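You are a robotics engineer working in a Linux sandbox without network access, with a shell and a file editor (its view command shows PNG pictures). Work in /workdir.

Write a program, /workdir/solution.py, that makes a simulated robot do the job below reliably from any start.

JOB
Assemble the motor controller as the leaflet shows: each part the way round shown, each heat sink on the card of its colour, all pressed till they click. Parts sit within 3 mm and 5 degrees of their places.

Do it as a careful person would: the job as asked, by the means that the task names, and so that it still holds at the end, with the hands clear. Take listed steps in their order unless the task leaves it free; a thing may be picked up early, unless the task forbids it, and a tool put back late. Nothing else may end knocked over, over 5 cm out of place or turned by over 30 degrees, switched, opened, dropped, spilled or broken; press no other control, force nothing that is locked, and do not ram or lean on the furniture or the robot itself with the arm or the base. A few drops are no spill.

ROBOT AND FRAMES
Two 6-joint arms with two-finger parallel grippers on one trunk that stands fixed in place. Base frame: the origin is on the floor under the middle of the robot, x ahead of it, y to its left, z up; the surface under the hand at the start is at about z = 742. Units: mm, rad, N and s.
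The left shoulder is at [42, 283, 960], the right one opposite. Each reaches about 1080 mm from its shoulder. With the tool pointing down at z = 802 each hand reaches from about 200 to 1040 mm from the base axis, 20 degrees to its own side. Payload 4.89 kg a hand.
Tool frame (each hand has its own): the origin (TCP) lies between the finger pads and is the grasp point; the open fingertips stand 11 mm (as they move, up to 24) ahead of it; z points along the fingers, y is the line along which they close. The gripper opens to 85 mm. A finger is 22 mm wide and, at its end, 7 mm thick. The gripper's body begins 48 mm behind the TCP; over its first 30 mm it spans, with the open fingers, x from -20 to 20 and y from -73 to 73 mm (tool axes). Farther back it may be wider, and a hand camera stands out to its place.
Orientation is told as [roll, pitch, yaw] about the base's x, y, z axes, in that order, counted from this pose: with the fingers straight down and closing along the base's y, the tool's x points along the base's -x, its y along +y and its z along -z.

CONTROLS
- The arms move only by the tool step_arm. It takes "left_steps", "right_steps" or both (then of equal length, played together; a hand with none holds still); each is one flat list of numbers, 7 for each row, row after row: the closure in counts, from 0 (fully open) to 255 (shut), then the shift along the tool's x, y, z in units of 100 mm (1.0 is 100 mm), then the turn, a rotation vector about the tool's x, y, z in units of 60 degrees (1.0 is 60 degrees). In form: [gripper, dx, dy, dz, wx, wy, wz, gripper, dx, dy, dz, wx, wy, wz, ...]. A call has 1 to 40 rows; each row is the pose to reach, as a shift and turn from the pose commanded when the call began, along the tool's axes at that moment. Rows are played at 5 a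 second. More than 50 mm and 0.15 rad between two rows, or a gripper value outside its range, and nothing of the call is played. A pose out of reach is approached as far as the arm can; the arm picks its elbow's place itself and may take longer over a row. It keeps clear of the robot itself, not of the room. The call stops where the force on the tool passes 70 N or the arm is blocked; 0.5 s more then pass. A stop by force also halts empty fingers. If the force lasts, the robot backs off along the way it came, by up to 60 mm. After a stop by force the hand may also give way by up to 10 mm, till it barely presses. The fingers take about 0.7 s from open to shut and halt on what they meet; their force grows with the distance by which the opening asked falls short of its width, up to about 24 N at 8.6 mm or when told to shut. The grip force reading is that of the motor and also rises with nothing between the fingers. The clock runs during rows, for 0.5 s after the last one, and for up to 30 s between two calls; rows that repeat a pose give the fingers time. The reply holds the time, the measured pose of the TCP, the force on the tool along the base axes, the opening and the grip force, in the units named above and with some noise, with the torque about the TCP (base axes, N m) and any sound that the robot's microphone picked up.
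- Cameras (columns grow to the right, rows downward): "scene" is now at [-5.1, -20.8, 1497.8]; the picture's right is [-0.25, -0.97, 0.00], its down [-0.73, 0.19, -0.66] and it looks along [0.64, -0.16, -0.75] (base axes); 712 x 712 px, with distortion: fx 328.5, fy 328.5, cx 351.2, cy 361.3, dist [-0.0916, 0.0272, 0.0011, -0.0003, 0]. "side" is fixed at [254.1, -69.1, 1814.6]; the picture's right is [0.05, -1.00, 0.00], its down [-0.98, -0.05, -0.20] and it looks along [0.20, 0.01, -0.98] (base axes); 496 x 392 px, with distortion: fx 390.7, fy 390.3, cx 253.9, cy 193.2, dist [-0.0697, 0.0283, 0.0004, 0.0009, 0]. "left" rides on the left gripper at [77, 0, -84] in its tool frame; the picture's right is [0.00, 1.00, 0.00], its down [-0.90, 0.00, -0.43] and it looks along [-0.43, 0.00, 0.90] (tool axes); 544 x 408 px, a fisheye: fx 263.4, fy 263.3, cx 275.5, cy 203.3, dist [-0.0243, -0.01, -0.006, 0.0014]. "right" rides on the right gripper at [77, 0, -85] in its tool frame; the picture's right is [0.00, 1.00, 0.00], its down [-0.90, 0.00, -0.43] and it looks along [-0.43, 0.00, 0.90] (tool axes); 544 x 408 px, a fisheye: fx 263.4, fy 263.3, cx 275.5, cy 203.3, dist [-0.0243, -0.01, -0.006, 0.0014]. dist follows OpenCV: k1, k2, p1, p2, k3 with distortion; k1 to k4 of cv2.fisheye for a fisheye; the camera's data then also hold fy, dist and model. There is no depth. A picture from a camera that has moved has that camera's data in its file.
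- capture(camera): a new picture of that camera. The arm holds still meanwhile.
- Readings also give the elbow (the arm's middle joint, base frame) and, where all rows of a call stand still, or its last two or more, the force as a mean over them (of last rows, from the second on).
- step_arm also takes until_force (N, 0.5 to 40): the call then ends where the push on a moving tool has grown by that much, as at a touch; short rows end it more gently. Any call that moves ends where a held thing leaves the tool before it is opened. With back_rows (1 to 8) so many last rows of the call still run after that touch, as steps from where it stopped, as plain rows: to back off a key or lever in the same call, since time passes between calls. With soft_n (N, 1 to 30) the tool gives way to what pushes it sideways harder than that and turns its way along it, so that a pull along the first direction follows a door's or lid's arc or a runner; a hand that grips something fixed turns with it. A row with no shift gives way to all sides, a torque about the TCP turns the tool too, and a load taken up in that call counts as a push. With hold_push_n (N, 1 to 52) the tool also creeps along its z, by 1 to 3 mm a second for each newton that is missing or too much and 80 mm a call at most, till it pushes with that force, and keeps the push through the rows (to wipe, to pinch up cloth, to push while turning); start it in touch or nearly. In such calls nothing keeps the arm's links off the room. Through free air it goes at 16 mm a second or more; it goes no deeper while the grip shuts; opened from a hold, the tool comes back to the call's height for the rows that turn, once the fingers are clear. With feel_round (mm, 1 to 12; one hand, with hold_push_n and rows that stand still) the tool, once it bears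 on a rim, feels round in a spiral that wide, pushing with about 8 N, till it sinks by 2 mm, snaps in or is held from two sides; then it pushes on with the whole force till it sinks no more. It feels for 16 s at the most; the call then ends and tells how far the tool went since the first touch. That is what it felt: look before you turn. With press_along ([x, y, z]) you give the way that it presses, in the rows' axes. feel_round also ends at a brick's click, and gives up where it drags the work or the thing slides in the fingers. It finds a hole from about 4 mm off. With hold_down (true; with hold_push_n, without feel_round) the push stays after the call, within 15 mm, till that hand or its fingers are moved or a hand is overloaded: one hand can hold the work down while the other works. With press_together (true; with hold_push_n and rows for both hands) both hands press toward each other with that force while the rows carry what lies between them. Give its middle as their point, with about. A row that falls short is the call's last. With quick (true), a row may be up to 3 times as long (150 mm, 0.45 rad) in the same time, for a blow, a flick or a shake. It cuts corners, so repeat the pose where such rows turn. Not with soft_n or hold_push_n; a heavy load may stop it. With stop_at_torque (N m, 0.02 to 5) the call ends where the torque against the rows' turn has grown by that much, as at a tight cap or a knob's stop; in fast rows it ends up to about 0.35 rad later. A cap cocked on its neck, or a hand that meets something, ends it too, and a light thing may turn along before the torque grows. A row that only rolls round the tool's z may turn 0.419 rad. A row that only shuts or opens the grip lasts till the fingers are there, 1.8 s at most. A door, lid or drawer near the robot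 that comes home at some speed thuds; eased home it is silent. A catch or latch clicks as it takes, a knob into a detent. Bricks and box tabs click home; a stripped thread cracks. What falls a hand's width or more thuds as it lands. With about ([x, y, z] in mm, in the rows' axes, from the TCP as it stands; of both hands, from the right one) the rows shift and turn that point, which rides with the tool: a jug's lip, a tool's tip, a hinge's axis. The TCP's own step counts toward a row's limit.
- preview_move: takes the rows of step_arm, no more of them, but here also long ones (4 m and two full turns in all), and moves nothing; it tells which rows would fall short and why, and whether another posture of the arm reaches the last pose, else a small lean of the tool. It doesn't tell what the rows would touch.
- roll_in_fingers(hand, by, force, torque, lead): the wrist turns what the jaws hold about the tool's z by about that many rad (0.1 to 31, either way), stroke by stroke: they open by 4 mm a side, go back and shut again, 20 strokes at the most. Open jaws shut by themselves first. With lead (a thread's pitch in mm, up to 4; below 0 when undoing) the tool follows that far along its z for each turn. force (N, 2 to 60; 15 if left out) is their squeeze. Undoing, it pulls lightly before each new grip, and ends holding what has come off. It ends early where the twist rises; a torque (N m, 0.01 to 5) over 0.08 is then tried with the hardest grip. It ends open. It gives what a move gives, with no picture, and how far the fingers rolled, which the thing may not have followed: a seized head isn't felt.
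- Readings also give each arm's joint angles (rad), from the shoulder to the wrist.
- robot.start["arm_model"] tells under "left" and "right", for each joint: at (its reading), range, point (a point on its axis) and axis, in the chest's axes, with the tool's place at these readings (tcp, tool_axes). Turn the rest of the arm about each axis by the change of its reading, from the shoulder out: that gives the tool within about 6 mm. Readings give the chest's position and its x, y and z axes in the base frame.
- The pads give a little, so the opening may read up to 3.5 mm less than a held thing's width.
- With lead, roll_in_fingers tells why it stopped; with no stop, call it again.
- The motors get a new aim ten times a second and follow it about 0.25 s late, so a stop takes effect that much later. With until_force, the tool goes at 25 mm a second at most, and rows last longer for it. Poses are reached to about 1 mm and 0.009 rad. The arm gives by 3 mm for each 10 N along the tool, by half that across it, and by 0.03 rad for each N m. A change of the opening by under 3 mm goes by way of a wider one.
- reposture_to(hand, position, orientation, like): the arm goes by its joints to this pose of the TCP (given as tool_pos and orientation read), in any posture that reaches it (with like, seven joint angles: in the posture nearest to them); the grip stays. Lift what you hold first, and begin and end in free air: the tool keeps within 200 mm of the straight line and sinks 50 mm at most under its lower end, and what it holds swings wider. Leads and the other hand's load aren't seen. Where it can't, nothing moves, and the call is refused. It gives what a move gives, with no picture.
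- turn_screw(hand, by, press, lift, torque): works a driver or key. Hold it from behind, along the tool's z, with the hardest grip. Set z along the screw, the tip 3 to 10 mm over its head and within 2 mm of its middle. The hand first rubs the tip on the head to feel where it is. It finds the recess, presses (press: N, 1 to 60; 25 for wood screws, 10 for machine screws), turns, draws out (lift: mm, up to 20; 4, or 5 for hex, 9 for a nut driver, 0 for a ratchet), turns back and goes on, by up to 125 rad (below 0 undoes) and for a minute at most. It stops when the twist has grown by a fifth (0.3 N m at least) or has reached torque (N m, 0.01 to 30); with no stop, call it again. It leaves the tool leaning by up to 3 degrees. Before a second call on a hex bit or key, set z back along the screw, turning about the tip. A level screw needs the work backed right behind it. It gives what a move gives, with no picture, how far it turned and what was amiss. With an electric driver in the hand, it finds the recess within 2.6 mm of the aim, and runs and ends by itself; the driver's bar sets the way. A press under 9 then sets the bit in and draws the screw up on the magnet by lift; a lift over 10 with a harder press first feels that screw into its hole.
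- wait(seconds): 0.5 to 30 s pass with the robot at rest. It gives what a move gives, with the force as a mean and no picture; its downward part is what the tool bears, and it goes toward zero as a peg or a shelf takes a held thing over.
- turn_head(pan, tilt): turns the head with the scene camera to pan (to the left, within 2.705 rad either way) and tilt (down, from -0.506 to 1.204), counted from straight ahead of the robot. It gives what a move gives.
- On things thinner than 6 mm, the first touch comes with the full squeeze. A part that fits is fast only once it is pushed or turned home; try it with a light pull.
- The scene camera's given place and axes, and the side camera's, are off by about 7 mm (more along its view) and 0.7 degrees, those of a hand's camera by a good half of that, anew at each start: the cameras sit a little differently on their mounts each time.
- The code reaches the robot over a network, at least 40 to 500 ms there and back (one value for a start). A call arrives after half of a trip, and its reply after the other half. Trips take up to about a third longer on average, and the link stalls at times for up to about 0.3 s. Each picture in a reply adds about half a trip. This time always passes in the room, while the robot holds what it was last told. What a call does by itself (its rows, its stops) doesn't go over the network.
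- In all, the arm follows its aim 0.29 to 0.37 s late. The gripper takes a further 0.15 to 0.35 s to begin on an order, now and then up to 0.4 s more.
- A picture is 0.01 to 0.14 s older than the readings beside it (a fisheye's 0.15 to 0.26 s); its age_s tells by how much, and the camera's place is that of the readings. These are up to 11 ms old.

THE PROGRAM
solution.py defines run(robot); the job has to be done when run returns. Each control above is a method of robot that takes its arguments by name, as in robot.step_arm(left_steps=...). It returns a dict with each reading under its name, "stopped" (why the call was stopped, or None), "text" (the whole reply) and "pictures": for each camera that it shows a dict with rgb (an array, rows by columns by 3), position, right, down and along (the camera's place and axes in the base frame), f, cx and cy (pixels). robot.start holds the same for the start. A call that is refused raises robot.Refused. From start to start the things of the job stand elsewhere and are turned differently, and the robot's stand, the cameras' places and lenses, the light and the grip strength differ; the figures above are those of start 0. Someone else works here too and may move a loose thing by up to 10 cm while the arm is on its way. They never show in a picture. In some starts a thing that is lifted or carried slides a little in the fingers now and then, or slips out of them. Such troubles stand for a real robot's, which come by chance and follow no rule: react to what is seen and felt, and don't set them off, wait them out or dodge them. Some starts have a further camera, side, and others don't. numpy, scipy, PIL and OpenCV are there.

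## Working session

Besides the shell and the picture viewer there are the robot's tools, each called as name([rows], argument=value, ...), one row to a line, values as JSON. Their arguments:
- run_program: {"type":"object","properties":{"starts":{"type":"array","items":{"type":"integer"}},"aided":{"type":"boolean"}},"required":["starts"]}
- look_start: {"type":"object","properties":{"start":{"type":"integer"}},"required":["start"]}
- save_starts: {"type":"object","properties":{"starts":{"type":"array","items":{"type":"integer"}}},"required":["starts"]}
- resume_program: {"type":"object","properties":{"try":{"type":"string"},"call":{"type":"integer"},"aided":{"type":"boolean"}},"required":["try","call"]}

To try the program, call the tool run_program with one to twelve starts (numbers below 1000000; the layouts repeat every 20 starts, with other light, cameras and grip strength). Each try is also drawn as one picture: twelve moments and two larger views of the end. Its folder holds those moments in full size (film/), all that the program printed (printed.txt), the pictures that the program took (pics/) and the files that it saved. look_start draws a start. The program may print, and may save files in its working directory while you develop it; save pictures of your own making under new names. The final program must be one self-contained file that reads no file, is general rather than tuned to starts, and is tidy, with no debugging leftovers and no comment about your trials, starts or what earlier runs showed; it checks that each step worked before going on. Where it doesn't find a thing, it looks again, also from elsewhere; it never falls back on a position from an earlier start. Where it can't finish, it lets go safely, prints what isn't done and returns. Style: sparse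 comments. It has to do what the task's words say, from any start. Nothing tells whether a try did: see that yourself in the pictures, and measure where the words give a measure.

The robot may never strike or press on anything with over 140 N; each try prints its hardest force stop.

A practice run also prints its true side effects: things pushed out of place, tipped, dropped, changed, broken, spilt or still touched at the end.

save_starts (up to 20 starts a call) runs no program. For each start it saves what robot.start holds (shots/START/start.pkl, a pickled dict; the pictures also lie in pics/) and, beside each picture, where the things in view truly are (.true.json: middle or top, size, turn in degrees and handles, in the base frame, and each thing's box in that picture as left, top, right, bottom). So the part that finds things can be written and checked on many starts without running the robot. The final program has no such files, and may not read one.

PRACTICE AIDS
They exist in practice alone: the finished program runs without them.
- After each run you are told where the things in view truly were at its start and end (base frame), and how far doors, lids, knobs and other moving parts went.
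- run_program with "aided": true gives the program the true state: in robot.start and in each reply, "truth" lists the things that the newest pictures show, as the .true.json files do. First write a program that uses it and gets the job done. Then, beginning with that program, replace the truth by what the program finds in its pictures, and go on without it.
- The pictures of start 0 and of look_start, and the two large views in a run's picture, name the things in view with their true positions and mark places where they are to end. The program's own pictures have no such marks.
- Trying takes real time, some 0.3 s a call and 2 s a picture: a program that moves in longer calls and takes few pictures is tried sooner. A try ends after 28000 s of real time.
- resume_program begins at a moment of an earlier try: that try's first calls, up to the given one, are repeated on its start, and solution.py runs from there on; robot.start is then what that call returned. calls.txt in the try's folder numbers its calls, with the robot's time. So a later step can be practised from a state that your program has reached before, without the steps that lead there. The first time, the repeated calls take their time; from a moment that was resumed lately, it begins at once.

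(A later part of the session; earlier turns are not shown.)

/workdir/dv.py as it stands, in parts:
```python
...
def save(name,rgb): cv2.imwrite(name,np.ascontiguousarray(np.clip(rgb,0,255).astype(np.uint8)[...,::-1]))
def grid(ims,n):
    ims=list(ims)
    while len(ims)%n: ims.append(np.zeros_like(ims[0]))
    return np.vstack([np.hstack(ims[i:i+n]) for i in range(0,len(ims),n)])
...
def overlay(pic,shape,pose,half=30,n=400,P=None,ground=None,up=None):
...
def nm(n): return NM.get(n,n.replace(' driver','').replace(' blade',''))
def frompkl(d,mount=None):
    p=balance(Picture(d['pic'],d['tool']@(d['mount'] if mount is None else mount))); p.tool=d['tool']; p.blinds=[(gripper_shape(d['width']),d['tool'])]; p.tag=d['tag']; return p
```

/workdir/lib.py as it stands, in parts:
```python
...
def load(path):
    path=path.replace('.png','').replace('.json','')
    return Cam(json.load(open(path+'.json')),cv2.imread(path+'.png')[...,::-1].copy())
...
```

```bash
cd /workdir && cat src/c_see.py
```

```text
def paint_table():
    """Log likelihood of each paint for every colour, allowing for shade and glare."""
    levels = np.arange(64, dtype=np.float32) * 4 + 2
    rgb = np.stack(np.meshgrid(levels, levels, levels, indexing="ij"), -1).reshape(-1, 3)

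    def features(c):
        c = np.log(c + 14)
        return np.stack([(c[..., 0] - c[..., 1]) / 0.075, (c[..., 2] - c[..., 1]) / 0.075, c.mean(-1) / 0.16], -1)

    seen = features(rgb)
    table = np.zeros((len(PAINTS), len(rgb)), np.float32)
    for name, i in PAINT.items():
        shades = {0.3: 0.1, 0.42: 0.4, 0.56: 0.7, 0.75: 1, 1.0: 1, 1.25: 0.4}
        glares = {0: 1, 10: 0.7, 25: 0.4, 50: 0.2, 85: 0.1, 130: 0.04}
        spread = 1.6 if np.ptp(COLOURS[i]) > 80 else 1.0
        if name == "table":
            shades, glares, spread = {0.3: 0.05, 0.42: 0.2, 0.56: 0.5, 0.75: 1, 1.0: 2, 1.2: 1}, {0: 1, 30: 0.3}, 0.8
        for shade, p in shades.items():
            for glare, q in glares.items():
                gap = (seen - features(np.minimum(COLOURS[i] * shade + glare, 255))) / [spread, spread, 1]
                table[i] = np.maximum(table[i], p * q * np.exp(-0.5 * (gap ** 2).sum(1)))
    table[PAINT["mirror"]] = 0.5 * np.maximum(table[PAINT["table"]], table[PAINT["steel"]])
    return np.log(table + 0.02).astype(np.float32)


LIKELIHOOD = paint_table()


def balance(picture):
    """Scale the colours so that the table has its usual one."""
    rgb = picture.rgb[::4, ::4].reshape(-1, 3)
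    rgb = rgb[(rgb.min(1) > 45) & (rgb.max(1) < 250)]
    hue = np.log(rgb[:, [0, 2]] / rgb[:, 1:2])
    middle = np.log(COLOURS[0, [0, 2]] / COLOURS[0, 1])
    for width in (0.2, 0.12, 0.07):
        near = np.linalg.norm(hue - middle, axis=1) < width
        if near.sum() < 200:
            return picture
        middle = np.median(hue[near], 0)
    green = np.clip(np.percentile(rgb[near, 1], 60), 120, 215)
    picture.rgb = picture.rgb * (COLOURS[0] / (green * np.exp([middle[0], 0, middle[1]]))).astype(np.float32)
    return picture


def paint_odds(picture, points):
    """For each paint, how much likelier it is than the table at these points; and which points are seen."""
    seen = picture.sees(points)
    index = np.clip(picture.sample(picture.project(points)) / 4, 0, 63).astype(int) @ [4096, 64, 1]
    odds = LIKELIHOOD[:, index]
    return (odds - odds[0]) * seen, seen


class Patch:
    """A square view of a picture, aimed at a point, in which shapes can be tried."""

    def __init__(self, picture, middle, radius, reach):
        self.eye, self.middle = picture.eye, np.array(middle, float)
        distance = np.linalg.norm(self.middle - self.eye)
        sight = unit(self.middle - self.eye)
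        right = unit(np.cross(picture.pose[:3, 1], sight))
        self.cell = max(0.8 * distance / picture.focal[0], radius / 30)
        self.pad = int(reach / self.cell) + 1
        n = int((radius + 3) / self.cell) + self.pad
        steps = np.arange(-n, n + 1) * self.cell
        self.points = self.middle + steps[:, None, None] * np.cross(sight, right) + steps[None, :, None] * right
        self.odds, self.seen = paint_odds(picture, self.points)
        self.clutter = np.maximum(self.odds.max(0) - 1.5, 0)
        self.inner = np.s_[self.pad:-self.pad, self.pad:-self.pad]

    def draw(self, shape, pose, points):
        back = inv(pose)
        piece = shape.cast(apply(back, self.eye), (points - self.eye).reshape(-1, 3) @ back[:3, :3].T)[1]
        return np.where(piece >= 0, shape.paint[piece], -1).reshape(points.shape[:2])

    def slide(self, shape, pose):
        """The shape's best score (in square mm) over all level shifts, and the shifted pose."""
        paints = self.draw(shape, pose, self.points[self.inner])
        score = sum(cv2.matchTemplate(self.odds[p], (paints == p).astype(np.float32), cv2.TM_CCORR)
                    for p in np.unique(paints[paints >= 0]))
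        row, column = np.unravel_index(score.argmax(), score.shape)
        half = (len(self.points) - len(score)) // 2
        ray = self.points[row + half, column + half] - self.eye
        moved = self.eye + ray * (self.middle[2] - self.eye[2]) / ray[2] - self.middle
        return score.max() * self.cell ** 2, shift(*moved) @ pose

    def judge(self, shape, pose):
        """The mean odds within the shape, the clutter just round it, and the share of it that is seen."""
        paints = self.draw(shape, pose, self.points)
        inside = paints >= 0
        away = cv2.distanceTransform((~inside).astype(np.uint8), cv2.DIST_L2, 3) * self.cell
        ring = (away > 1.5 * self.cell + 1) & (away < 2.5 * self.cell + 3)
        odds = np.take_along_axis(self.odds, np.maximum(paints, 0)[None], 0)[0]
        seen = self.seen[inside].sum()
        return odds[inside].sum() / (seen + 1), self.clutter[ring].mean(), seen / (inside.sum() + 1)


class Sighting:
    def __init__(self, kind, pose, score, picture):
        self.kind, self.pose, self.score, self.picture = kind, pose, score, picture

    @property
    def middle(self):
        return apply(self.pose, self.kind.shape.centre)


def on_level(picture, point, z):
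    ray = point - picture.eye
    return picture.eye + ray * (z - picture.eye[2]) / ray[2]


def try_rest(picture, kind, rest, near, floor, reach=12.0, step=10):
    """Search turns and shifts of a part that lies in one way near a point."""
    shape = kind.shape
    middle = on_level(picture, near, floor + apply(rest, shape.centre)[2])
    patch = Patch(picture, middle, shape.radius, reach)
    span = 360 // len(kind.turns) if abs(rest[2, 2]) > 0.99 else 360

    def at(yaw):
        return (*patch.slide(shape, shift(middle[0], middle[1], floor) @ spin("z", yaw) @ rest), yaw)

    best = max((at(yaw) for yaw in range(0, span, step)), key=lambda t: t[0])
    best = max([best, *(at(best[2] + d * step / 3) for d in (-1, 1))], key=lambda t: t[0])
    found = Sighting(kind, best[1], best[0], picture)
    found.odds, found.clutter, found.share = patch.judge(shape, found.pose)
    return found


def level_grid(low, high, z, cell):
    x, y = np.meshgrid(np.arange(low[0], high[0], cell), np.arange(low[1], high[1], cell), indexing="ij")
    return np.stack([x, y, np.full_like(x, z)], -1)


def spot_board(picture, table):
    """The board's rough pose in a picture, or None."""
    grid = level_grid((100, -900), (1200, 900), table + BOARD_HEIGHT, 6.0)
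    odds = paint_odds(picture, grid)[0][PAINT["board"]]
    heat = cv2.blur((odds > 1.5).astype(np.float32), (25, 25))
    if heat.max() < 0.3:
        return None
    middle = grid.reshape(-1, 3)[heat.argmax()]
    patch = Patch(picture, middle, BOARD.radius, 70)
    trials = [(*patch.slide(BOARD, shift(*middle) @ spin("z", yaw)), yaw) for yaw in range(0, 360, 10)]
    _, pose, yaw = max(trials, key=lambda t: t[0])
    patch = Patch(picture, pose[:3, 3], BOARD.radius, 20)
    trials = [patch.slide(BOARD, shift(*pose[:3, 3]) @ spin("z", yaw + d)) for d in np.arange(-7.5, 8, 1.5)]
    score, pose = max(trials, key=lambda t: t[0])
    return pose if score > 240 * 150 * 0.7 else None


BOARD_BLOCK = Shape([box((244, 154), (-3, 10), "board", sharp=False),
                     box((264, 172), (-BOARD_HEIGHT, 4 - BOARD_HEIGHT), "steel", sharp=False)])


def spot_parts(picture, table, kinds, low, high, lying=False):
    """Every sighting of these kinds of part on the table between two corners."""
    cell = 2.0
    grid = level_grid(low, high, table + 10, cell)
    odds, seen = paint_odds(picture, grid)
    sight = grid - picture.eye
    seen &= np.linalg.norm(sight[..., :2], axis=2) < 1.25 * -sight[..., 2]
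    winner = np.where(seen & (odds.max(0) > 1.5), odds.max(0) - 1.0, np.inf)
    bare = cv2.blur((seen & (odds.max(0) < 1.5)).astype(np.float32), (41, 41))
    bare /= cv2.blur(seen.astype(np.float32), (41, 41)) + 1e-6
    found = []
    for key in {kind.key for kind in kinds}:
        heat = cv2.GaussianBlur((odds[key] > winner).astype(np.float32), (0, 0), 4.5 / cell) * (bare > 0.45)
        peaks = (heat > 0.3) & (heat == cv2.dilate(heat, np.ones((15, 15), np.uint8)))
        for near in grid[peaks]:
            for kind in kinds:
                if kind.key == key:
                    rests = kind.rests if lying else kind.rests[:1]
                    found += [try_rest(picture, kind, rest, near, table, 8 + 0.4 * kind.shape.radius, 15) for rest in rests]
    return found


def calibrate(pictures, board, mount, board_sigma):
    """Fit the board's pose and the camera's place on the hand to pictures of the board; also gives the fit's quality."""
    def placed(x):
        for picture in pictures:
            picture.pose = picture.tool @ mount @ twist(x[6:])
        return board @ twist(x[:6])

    def misfit(x):
        pose = placed(x)
        return np.concatenate([edge_gaps(p, pose, e) for p, e in zip(pictures, edges)]), weight

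    x, sigma = np.zeros(12), np.array([*board_sigma, 5, 5, 5, 0.01, 0.01, 0.01])
    edges = []
    for picture in pictures:
        patch = Patch(picture, board[:3, 3], BOARD.radius, 25)
        own = max((patch.slide(BOARD, board @ spin("z", d)) for d in (-2, 0, 2)), key=lambda t: t[0])[1]
        own = refine([picture], BOARD, own, (5, 5, 8, 0.02, 0.02, 0.03), reaches=(6, 5, 4, 3, 2), ground=COLOURS[0])[0]
        edges.append(find_edges(picture, BOARD, own, 2, COLOURS[0]))
    weight = 0.3 * np.concatenate([e[3] for e in edges])
    for scale in (20, 5, 2):
        x = solve(misfit, x, sigma, scale, 2)
    for reach in (3, 2, 1.5):
        pose = placed(x)
        edges = [find_edges(p, BOARD, pose, reach, COLOURS[0]) for p in pictures]
        weight = 0.3 * np.concatenate([e[3] for e in edges])
        x = solve(misfit, x, sigma, 0.4 * reach, 3)
    quality = weight @ (np.abs(misfit(x)[0]) < 0.6) / (weight.sum() + 1)
    return placed(x), mount @ twist(x[6:]), quality
```

```bash
cd /workdir && cat src/d_arm.py dv.py devlog.py exp.py t3.py
```

```text
CAMERA_MOUNT = shift(77, 0, -85) @ spin("y", -25.5) @ spin("z", 90)
OPEN = 85.1


class Trouble(Exception):
    """A step did not go as planned; the caller looks again and tries anew."""


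class Arm:
    """One arm: its readings, the pose last commanded, its kinematics and its camera."""

    def __init__(self, robot, side, sounds):
        self.robot, self.side, self.sounds = robot, side, sounds
        self.read(robot.start)
        self.aim, self.opening = self.pose, self.width
        self.mount, self.calibrated = CAMERA_MOUNT, False
        model = robot.start["arm_model"][side]
        joint, across = np.array(model["point"], float), np.array(model["axis"][1], float)
        self.base = joint[0] + robot.start["chest position"]
        self.offset = (joint - joint[0]) @ across
        flat = joint - self.offset[:, None] * across
        self.upper, self.fore = np.linalg.norm(flat[3] - flat[1]), np.linalg.norm(flat[4] - flat[3])
        self.link = abs((joint[6] - joint[5]) @ np.array(model["axis"][5], float))
        self.hand = abs((np.array(model["tcp"]) - joint[5]) @ np.array(model["axis"][6], float))
        self.roll_limit = np.degrees(model["range"][6][1])

    def read(self, reply):
        turn = Rotation.from_euler("xyz", reply[self.side + "_orientation"]).as_matrix()
        self.pose = frame(turn @ TOOL_DOWN, reply[self.side + "_tool_pos"])
        self.width = reply[self.side + "_width"]
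        self.force = np.array(reply[self.side + "_wrist_force"], float)
        self.stopped = reply.get("stopped")
        self.heard = str(reply.get("heard", ""))
        if self.heard:
            self.sounds.append(self.heard)

    def posture(self, poses):
        """For tool poses: the room left to the arm's limits, its yaw free of wraps, and points along its links."""
        z, x = poses[:, :3, 2], poses[:, :3, 0]
        wrist = poses[:, :3, 3] - self.hand * z
        rel = wrist - self.base
        radius = np.hypot(rel[:, 0], rel[:, 1])
        pan = np.arctan2(rel[:, 1], rel[:, 0]) - np.arcsin(np.clip(self.offset[5] / radius, -1, 1))
        ahead = np.stack([np.cos(pan), np.sin(pan), 0 * pan], 1)
        across = np.cross(UP, ahead)
        link = unit(np.cross(z, across))
        inner = wrist - self.link * link
        outer = inner - (self.offset[5] - self.offset[4]) * across
        far, high = ((outer - self.base) * ahead).sum(1), outer[:, 2] - self.base[2]
        span = np.hypot(far, high)
        bend = np.clip((self.upper ** 2 + span ** 2 - self.fore ** 2) / (2 * self.upper * span), -1, 1)
        rise = np.arctan2(high, far) + np.arccos(bend)
        elbow = self.base + self.upper * (np.cos(rise)[:, None] * ahead + np.sin(rise)[:, None] * UP)
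        roll = np.degrees(np.arctan2((np.cross(x, link) * z).sum(1), -(x * link).sum(1)))
        room = np.min([self.upper + self.fore - 15 - span, span - 170, far - 60, 3 * (self.roll_limit - 5 - np.abs(roll)),
                       600 * (0.9 - np.abs((z * across).sum(1)))], 0)
        cap = outer - np.sign(self.offset[5]) * 20 * across
        links = [wrist + 100 * z, wrist + 50 * z, wrist, wrist - 20 * z, inner, inner - 20 * link, cap,
                 *(outer + t * (elbow - outer) for t in (0, 0.15, 0.3, 0.5, 0.75, 1))]
        return room, np.degrees(pan) - roll, np.stack(links, 1)

    def path(self, start, end, step=45.0):
        """Poses from start to end; the hand rolls the way that its last joint allows."""
        ends = []
        for pose, near in zip((start, end), self.posture(np.array([start, end]))[1]):
            lean = Rotation.align_vectors([pose[:3, 2]], [-UP])[0]
            yaw = heading(frame(lean.inv().as_matrix() @ pose[:3, :3] @ TOOL_DOWN))
            ends.append(np.concatenate([pose[:3, 3], lean.as_rotvec(), [np.radians(near + wrap(yaw - near))]]))
        change = ends[1] - ends[0]
        turn = np.hypot(np.linalg.norm(change[3:6]), change[6]) * (1.2 if np.abs(change[3:6]).max() > 0.1 else 1)
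        n = int(max(np.linalg.norm(change[:3]) / step, turn / 0.143)) + 1
        rows = ends[0] + change * np.arange(1, n + 1)[:, None] / n
        return [twist(row) @ spin("z", np.degrees(row[6])) @ frame(TOOL_DOWN) for row in rows]

    def play(self, poses, opening=None, **options):
        """Play poses as rows, in as many calls as it takes; gives False if the arm was stopped."""
        if opening is not None:
            self.opening = opening
        closure = float(np.clip(3 * (OPEN - self.opening), 0, 255))
        heard = ""
        for first in range(0, len(poses), 40):
            rows = []
            for pose in poses[first:first + 40]:
                step = inv(self.aim) @ pose
                rows += [closure, *map(float, step[:3, 3] / 100), *map(float, rotvec(step) / np.radians(60))]
            try:
                self.read(self.robot.step_arm(**{self.side + "_steps": rows}, **options))
            except self.robot.Refused as why:
                raise Trouble(f"move refused: {why}")
            heard = self.heard = heard + self.heard
            drifted = np.linalg.norm(self.pose[:3, 3] - pose[:3, 3]) > 4
            self.aim = self.pose if self.stopped or drifted or "hold_push_n" in options else pose
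            if self.stopped:
                return False
        return True

    def move(self, *stops, opening=None, settle=2, step=45.0, **options):
        poses = [self.aim]
        for stop in stops:
            poses += self.path(poses[-1], stop, step)
        return self.play(poses[1:] + poses[-1:] * settle, opening, **options)

    def picture(self, data=None):
        data = data or self.robot.capture(camera=self.side)["pictures"][self.side]
        picture = balance(Picture(data, self.pose @ self.mount))
        picture.tool = self.pose
        picture.blinds = [(gripper_shape(self.width), self.pose)]
        return picture
import glob,pickle,sys,json,time
import numpy as np, cv2
np.set_printoptions(precision=2,suppress=True,linewidth=200)
for f in sorted(glob.glob('/workdir/src/[a-y]_*.py')): exec(compile(open(f).read(),f,'exec'))
def save(name,rgb): cv2.imwrite(name,np.ascontiguousarray(np.clip(rgb,0,255).astype(np.uint8)[...,::-1]))
def grid(ims,n):
    ims=list(ims)
    while len(ims)%n: ims.append(np.zeros_like(ims[0]))
    return np.vstack([np.hstack(ims[i:i+n]) for i in range(0,len(ims),n)])
def reading(r,h): return frame(Rotation.from_euler('xyz',r[h+'_orientation']).as_matrix()@TOOL_DOWN,r[h+'_tool_pos'])
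MOUNT=frame(Rotation.from_matrix(np.array([[0,1,0],[-.9026,0,-.4305],[-.4305,0,.9026]]).T).as_matrix(),[77,0,-85])
X0={'right':np.array([1.533,-3.507,5.814,-6.691e-3,-3.24e-3,-2.363e-3]),'left':np.array([-1.496,-0.52,1.836,3.219e-3,-0.553e-3,2.236e-3])}
def logpic(d,X=X0):
    h=d['hand']; return Picture(d['pic'],reading(d['last'],h)@MOUNT@twist(X[h]))
def overlay(pic,shape,pose,half=30,n=400,P=None,ground=None,up=None):
    P=apply(pose,shape.centre) if P is None else P
    d=unit(P-pic.eye); up=-pic.pose[:3,1]*-1 if up is None else up
    ex=unit(np.cross(d,up)); ey=np.cross(d,ex); s=2*half/n
    j,i=np.meshgrid(np.arange(n)-(n-1)/2,np.arange(n)-(n-1)/2)
    im=np.clip(pic.sample(pic.project(P+s*(j[...,None]*ex+i[...,None]*ey))),0,255).astype(np.uint8).copy()
    if shape is not None:
        q=apply(pose,shape.outline(pic,pose,ground)[0])-pic.eye
        q=q/(q@d)[:,None]*np.linalg.norm(P-pic.eye)
        for a,b in zip(q@ex/s+(n-1)/2,q@ey/s+(n-1)/2): cv2.circle(im,(int(a*16),int(b*16)),14,(255,0,255) if im[int(np.clip(b,0,n-1)),int(np.clip(a,0,n-1)),1]>120 else (255,255,0),-1,cv2.LINE_AA,4)
    return im
NM={'green terminal block':'green terminal','orange terminal block':'orange terminal','black relay':'relay','processor module':'processor'}
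def nm(n): return NM.get(n,n.replace(' driver','').replace(' blade',''))
def frompkl(d,mount=None):
    p=balance(Picture(d['pic'],d['tool']@(d['mount'] if mount is None else mount))); p.tool=d['tool']; p.blinds=[(gripper_shape(d['width']),d['tool'])]; p.tag=d['tag']; return p


import pickle
LOG=[]; TAG=['']
_picture=Arm.picture
def picture(self,data=None):
    data=data or self.robot.capture(camera=self.side)['pictures'][self.side]
    p=_picture(self,data)
    LOG.append(dict(tag=TAG[0],hand=self.side,pic={k:v for k,v in data.items() if k!='truth'},tool=self.pose,width=self.width,mount=self.mount))
    return p
Arm.picture=picture
def dump(extra=None): pickle.dump((LOG,extra),open('log.pkl','wb'))
def run(robot):
    S=[]; R=Arm(robot,'right',S); L=Arm(robot,'left',S)
    truth=robot.start['truth']
    B=spot_board(balance(Picture(robot.start['pictures']['right'])),742); b=B[:3,3]
    TAG[0]='start'; R.picture(robot.start['pictures']['right']); L.picture(robot.start['pictures']['left'])
    L.move(tool((420,480,1060)))
    def view(x,y,h,yaw,pitch):
        T=tool((0,0,0),yaw,pitch); T[:3,3]=np.array([b[0]+x,b[1]+y,742+h])-(T@CAMERA_MOUNT)[:3,3]
        room=R.posture(T[None])[0][0]
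        if room<0: print('skip',x,y,room); return
        if not R.move(T): print(R.stopped)
        R.picture()
    TAG[0]='survey'
    for v in ((-20,-250,250,90,25),(170,-230,250,90,30),(130,-20,240,90,10),(130,200,250,90,20),(120,260,250,0,25),(-120,330,250,-20,20),(-60,120,230,-90,5),(-140,0,230,0,0),(-170,-200,250,30,25),(40,0,230,0,38)): view(*v)
    TAG[0]='close'
    pts=[np.array(t['centre']) for t in truth]; rng=np.random.default_rng(1)
    cur=R.pose[:3,3]; yaw=0
    while pts:
        i=int(np.argmin([np.linalg.norm(p-cur) for p in pts])); cur=pts.pop(i)
        if cur[1]<b[1]-240 or cur[0]>b[0]+150: continue
        yaw=np.clip(yaw+rng.uniform(-50,50),-90,90)
        T=tool((cur[0],cur[1],742+92),yaw)
        if R.posture(T[None])[0][0]<0: continue
        if not R.move(T,opening=45): print(R.stopped)
        R.picture()
    dump(truth)
from dv import *
NM={'green terminal block':'green terminal','orange terminal block':'orange terminal','black relay':'relay','processor module':'processor'}
def nm(n): return NM.get(n,n.replace(' driver','').replace(' blade',''))
D=pickle.load(open('surv.pkl','rb'))
ims=[]; rows=[]
for s,cam,b,F,T in D:
    st=pickle.load(open(f'shots/{s}/start.pkl','rb')); p=balance(Picture(st['pictures'][cam])); p.blinds=[(gripper_shape(85),reading(st,cam)),(BOARD_BLOCK,b)]
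    F=sorted(F,key=lambda f:-f[2]*(1-min(f[4]/1.5,.9))); keep=[]
    for f in F:
        c=apply(f[1],KINDS[f[0]].shape.centre)
        if f[3]<.6 or f[5]<.5: continue
        if any(np.linalg.norm(c-k[0])<.45*(min(KINDS[f[0]].shape.size[:2])+min(KINDS[k[1][0]].shape.size[:2]))+6 for k in keep): continue
        keep.append((c,f))
    used=set()
    for t in T:
        c=np.array(t['centre']); n=nm(t['name']); sight=c-p.eye
        if not p.sees(c+np.array([[0,0,0],[15,0,0],[-15,0,0],[0,15,0],[0,-15,0]])).all() or np.hypot(*sight[:2])>1.15*-sight[2]: continue
        m=[(i,k) for i,k in enumerate(keep) if np.linalg.norm(k[0]-c)<18]
        ok=[(i,k) for i,k in m if k[1][0]==n]
        if ok:
            f=ok[0][1][1]; e=wrap(heading(f[1])-t['yaw']); sym=len(KINDS[n].turns)>1 and 'fuse' not in n or n=='relay'
            if sym: e=wrap(2*e)/2
            rows.append((n,f[3],f[4],abs(e)))
            if abs(e)<15: continue
        print(s,cam,n,'->',[(k[1][0],np.round(k[1][3:5],1)) for i,k in m],round(e) if ok else '')
        im=overlay(p,KINDS[m[0][1][1][0]].shape if m else None,m[0][1][1][1] if m else None,40,160,P=c); cv2.putText(im,f'{s} {n}',(2,12),0,.45,(255,0,0),1); ims.append(im)
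    for c,f in keep:
        if not any(np.linalg.norm(c-t['centre'])<18 for t in T): rows.append(('?'+f[0],f[3],f[4],0))
for n in sorted({r[0] for r in rows}):
    a=np.array([r[1:] for r in rows if r[0]==n]); print(n,len(a),'odds',np.percentile(a[:,0],[0,10,50,100]),'clutter',np.percentile(a[:,1],[0,50,90,100]),'yaw',np.percentile(a[:,2],[50,90]))
save('v/a.png',grid(ims[:96],12))
```

View /workdir/start0/pics/000_scene.png

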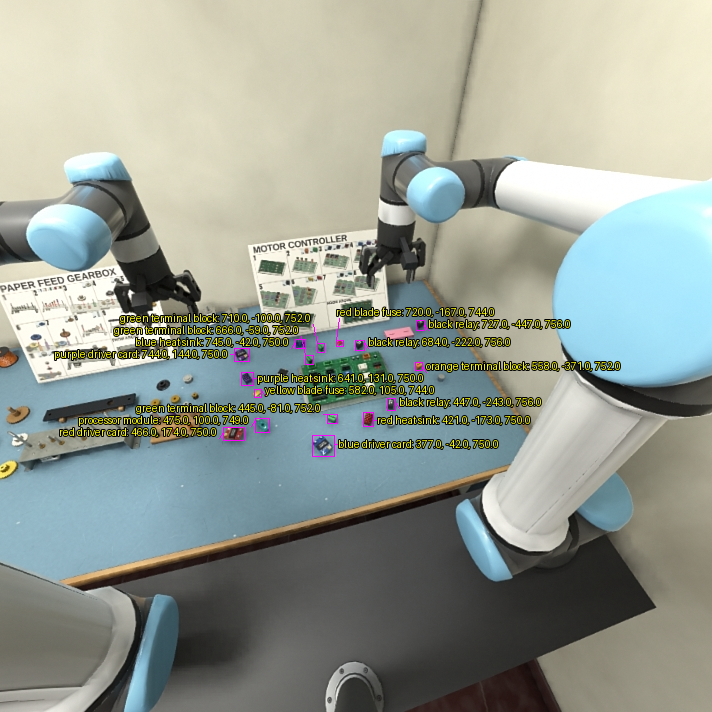

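```bash
cd /workdir && cat > t4.py <<'E'
from dv import *
cal=pickle.load(open('cal.pkl','rb'))
s=int(sys.argv[1]); tag=sys.argv[2]
LOG,truth=pickle.load(open(f'runs/010_start{s}/log.pkl','rb'))
ps=[frompkl(d,cal[s][1]) for d in LOG if d['tag']==tag and d['hand']=='right']
print(len(ps))
save('v/a.png',grid([p.rgb for p in ps[:9]],3))
for t in truth: print(t['name'],np.round(t['centre'],1),t.get('yaw'),t.get('size'))
E
python t4.py 1 survey
```

```text
9
red driver card [420.   2. 750.] -81.0 [34.0, 44.0, 16.0]
red heat sink [669.  91. 750.] 78.0 [30.0, 20.0, 16.0]
purple driver card [532.  53. 750.] 104.0 [34.0, 44.0, 16.0]
purple heat sink [700. -47. 750.] 58.0 [30.0, 20.0, 16.0]
blue driver card [ 436. -110.  750.] -51.0 [34.0, 44.0, 16.0]
blue heat sink [ 494. -235.  750.] -54.0 [30.0, 20.0, 16.0]
green terminal block [ 794. -305.  752.] 117.0 [22.0, 13.0, 21.0]
green terminal block [ 447. -267.  752.] -153.0 [22.0, 13.0, 21.0]
green terminal block [ 484. -468.  752.] -53.0 [22.0, 13.0, 21.0]
orange terminal block [ 440. -339.  752.] 168.0 [16.0, 13.0, 21.0]
black relay [ 602. -419.  756.] 40.0 [22.0, 16.0, 28.0]
black relay [ 767. -366.  756.] 6.0 [22.0, 16.0, 28.0]
black relay [ 411. -474.  756.] 157.0 [22.0, 16.0, 28.0]
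red blade fuse [ 819. -388.  744.] -104.0 [19.0, 5.0, 19.0]
yellow blade fuse [ 505. -304.  744.] 28.0 [19.0, 5.0, 19.0]
processor module [902.  29. 749.] 47.0 [46.0, 18.0, 14.0]
```

View /workdir/v/a.png

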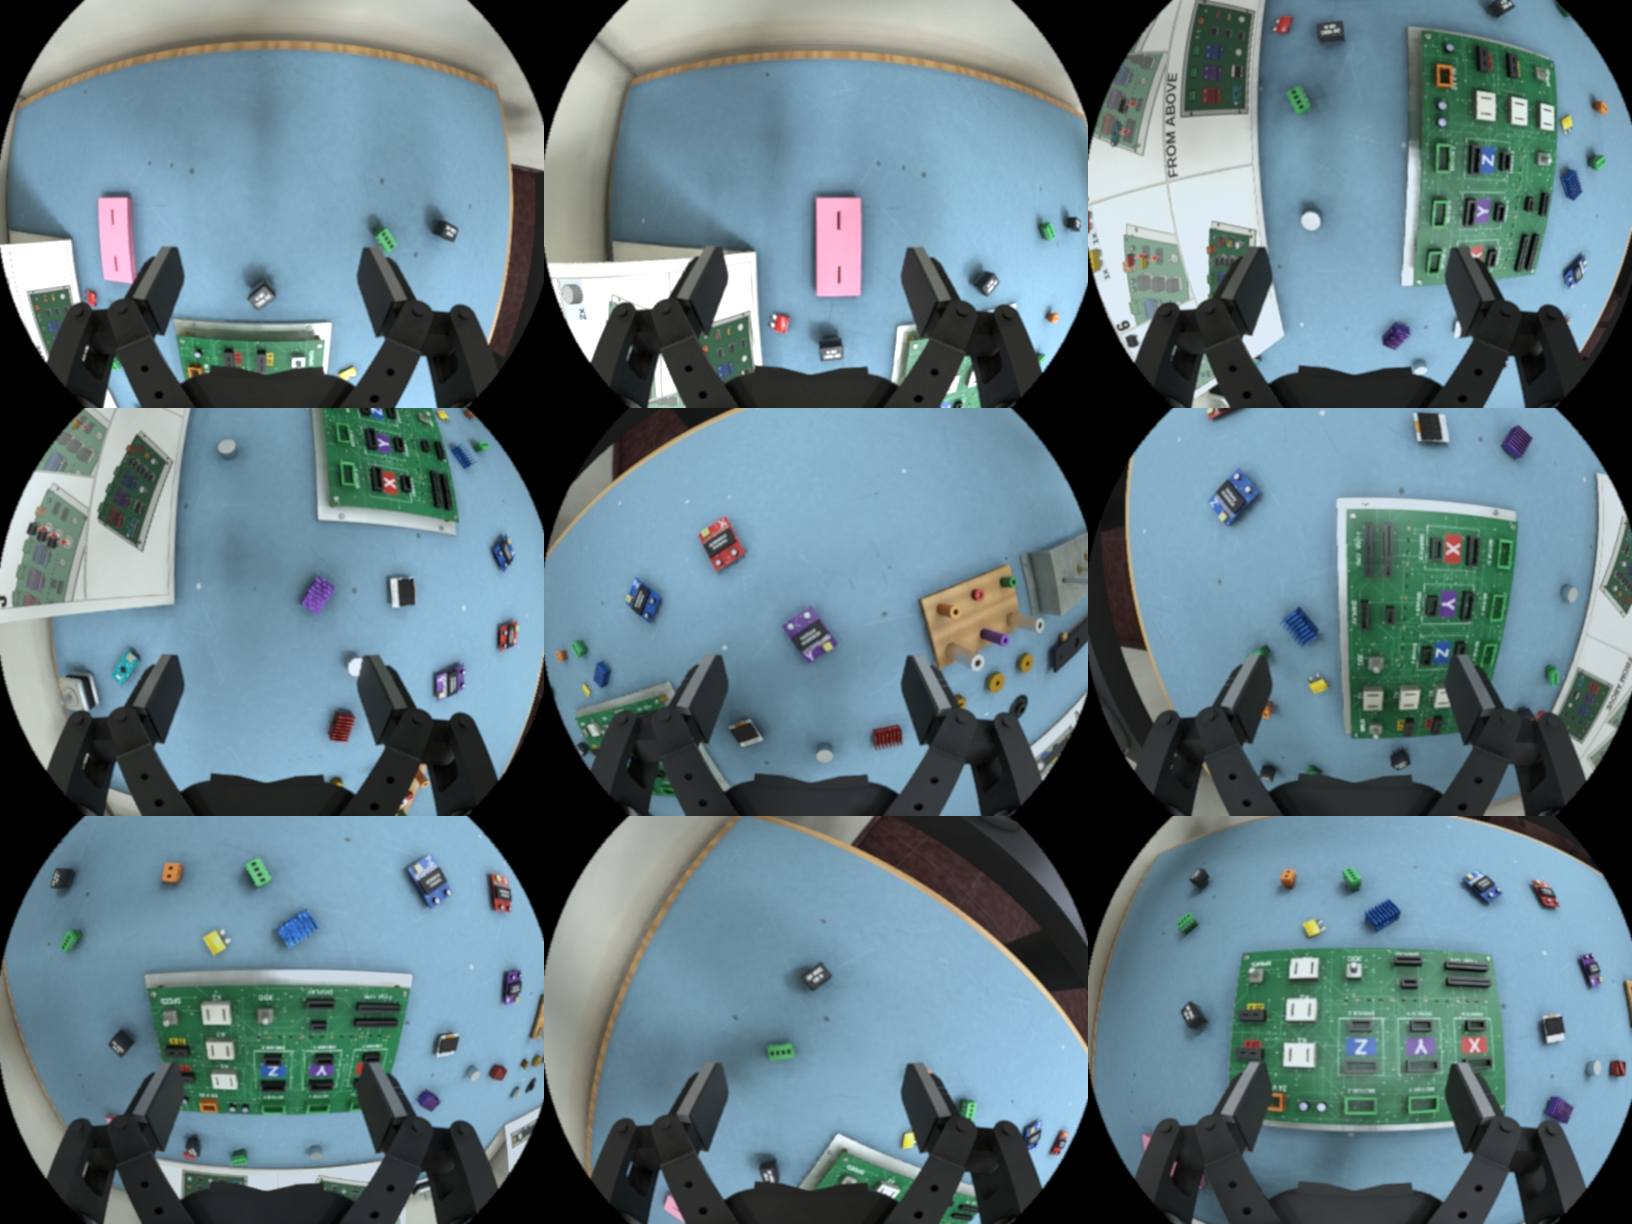

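```bash
cd /workdir && cat > t4.py <<'E'
from dv import *
cal=pickle.load(open('cal.pkl','rb'))
rows={}
for s in (1,6,10,19):
    LOG,truth=pickle.load(open(f'runs/010_start{s}/log.pkl','rb'))
    for d in LOG:
        if d['tag']!='close': continue
        t=min(truth,key=lambda t:np.linalg.norm(np.array(t['centre'])[:2]-d['tool'][:2,3]))
        p=frompkl(d,cal[s][1]); n=nm(t['name'])
        rows.setdefault(n.split()[-1] if 'fuse' in n or 'term' in n or 'sink' in n else n,[]).append(overlay(p,None,None,32,200,P=np.array(t['centre'])))
ims=[]
for n,r in rows.items():
    print(n,len(r)); ims+= (r[:4] if 'card' in n or 'proc' in n else r[:8])
save('v/a.png',grid(ims,8))
E
python t4.py
```

```text
relay 8
terminal 12
sink 7
fuse 3
blue card 2
red card 2
purple card 4
processor 3
```

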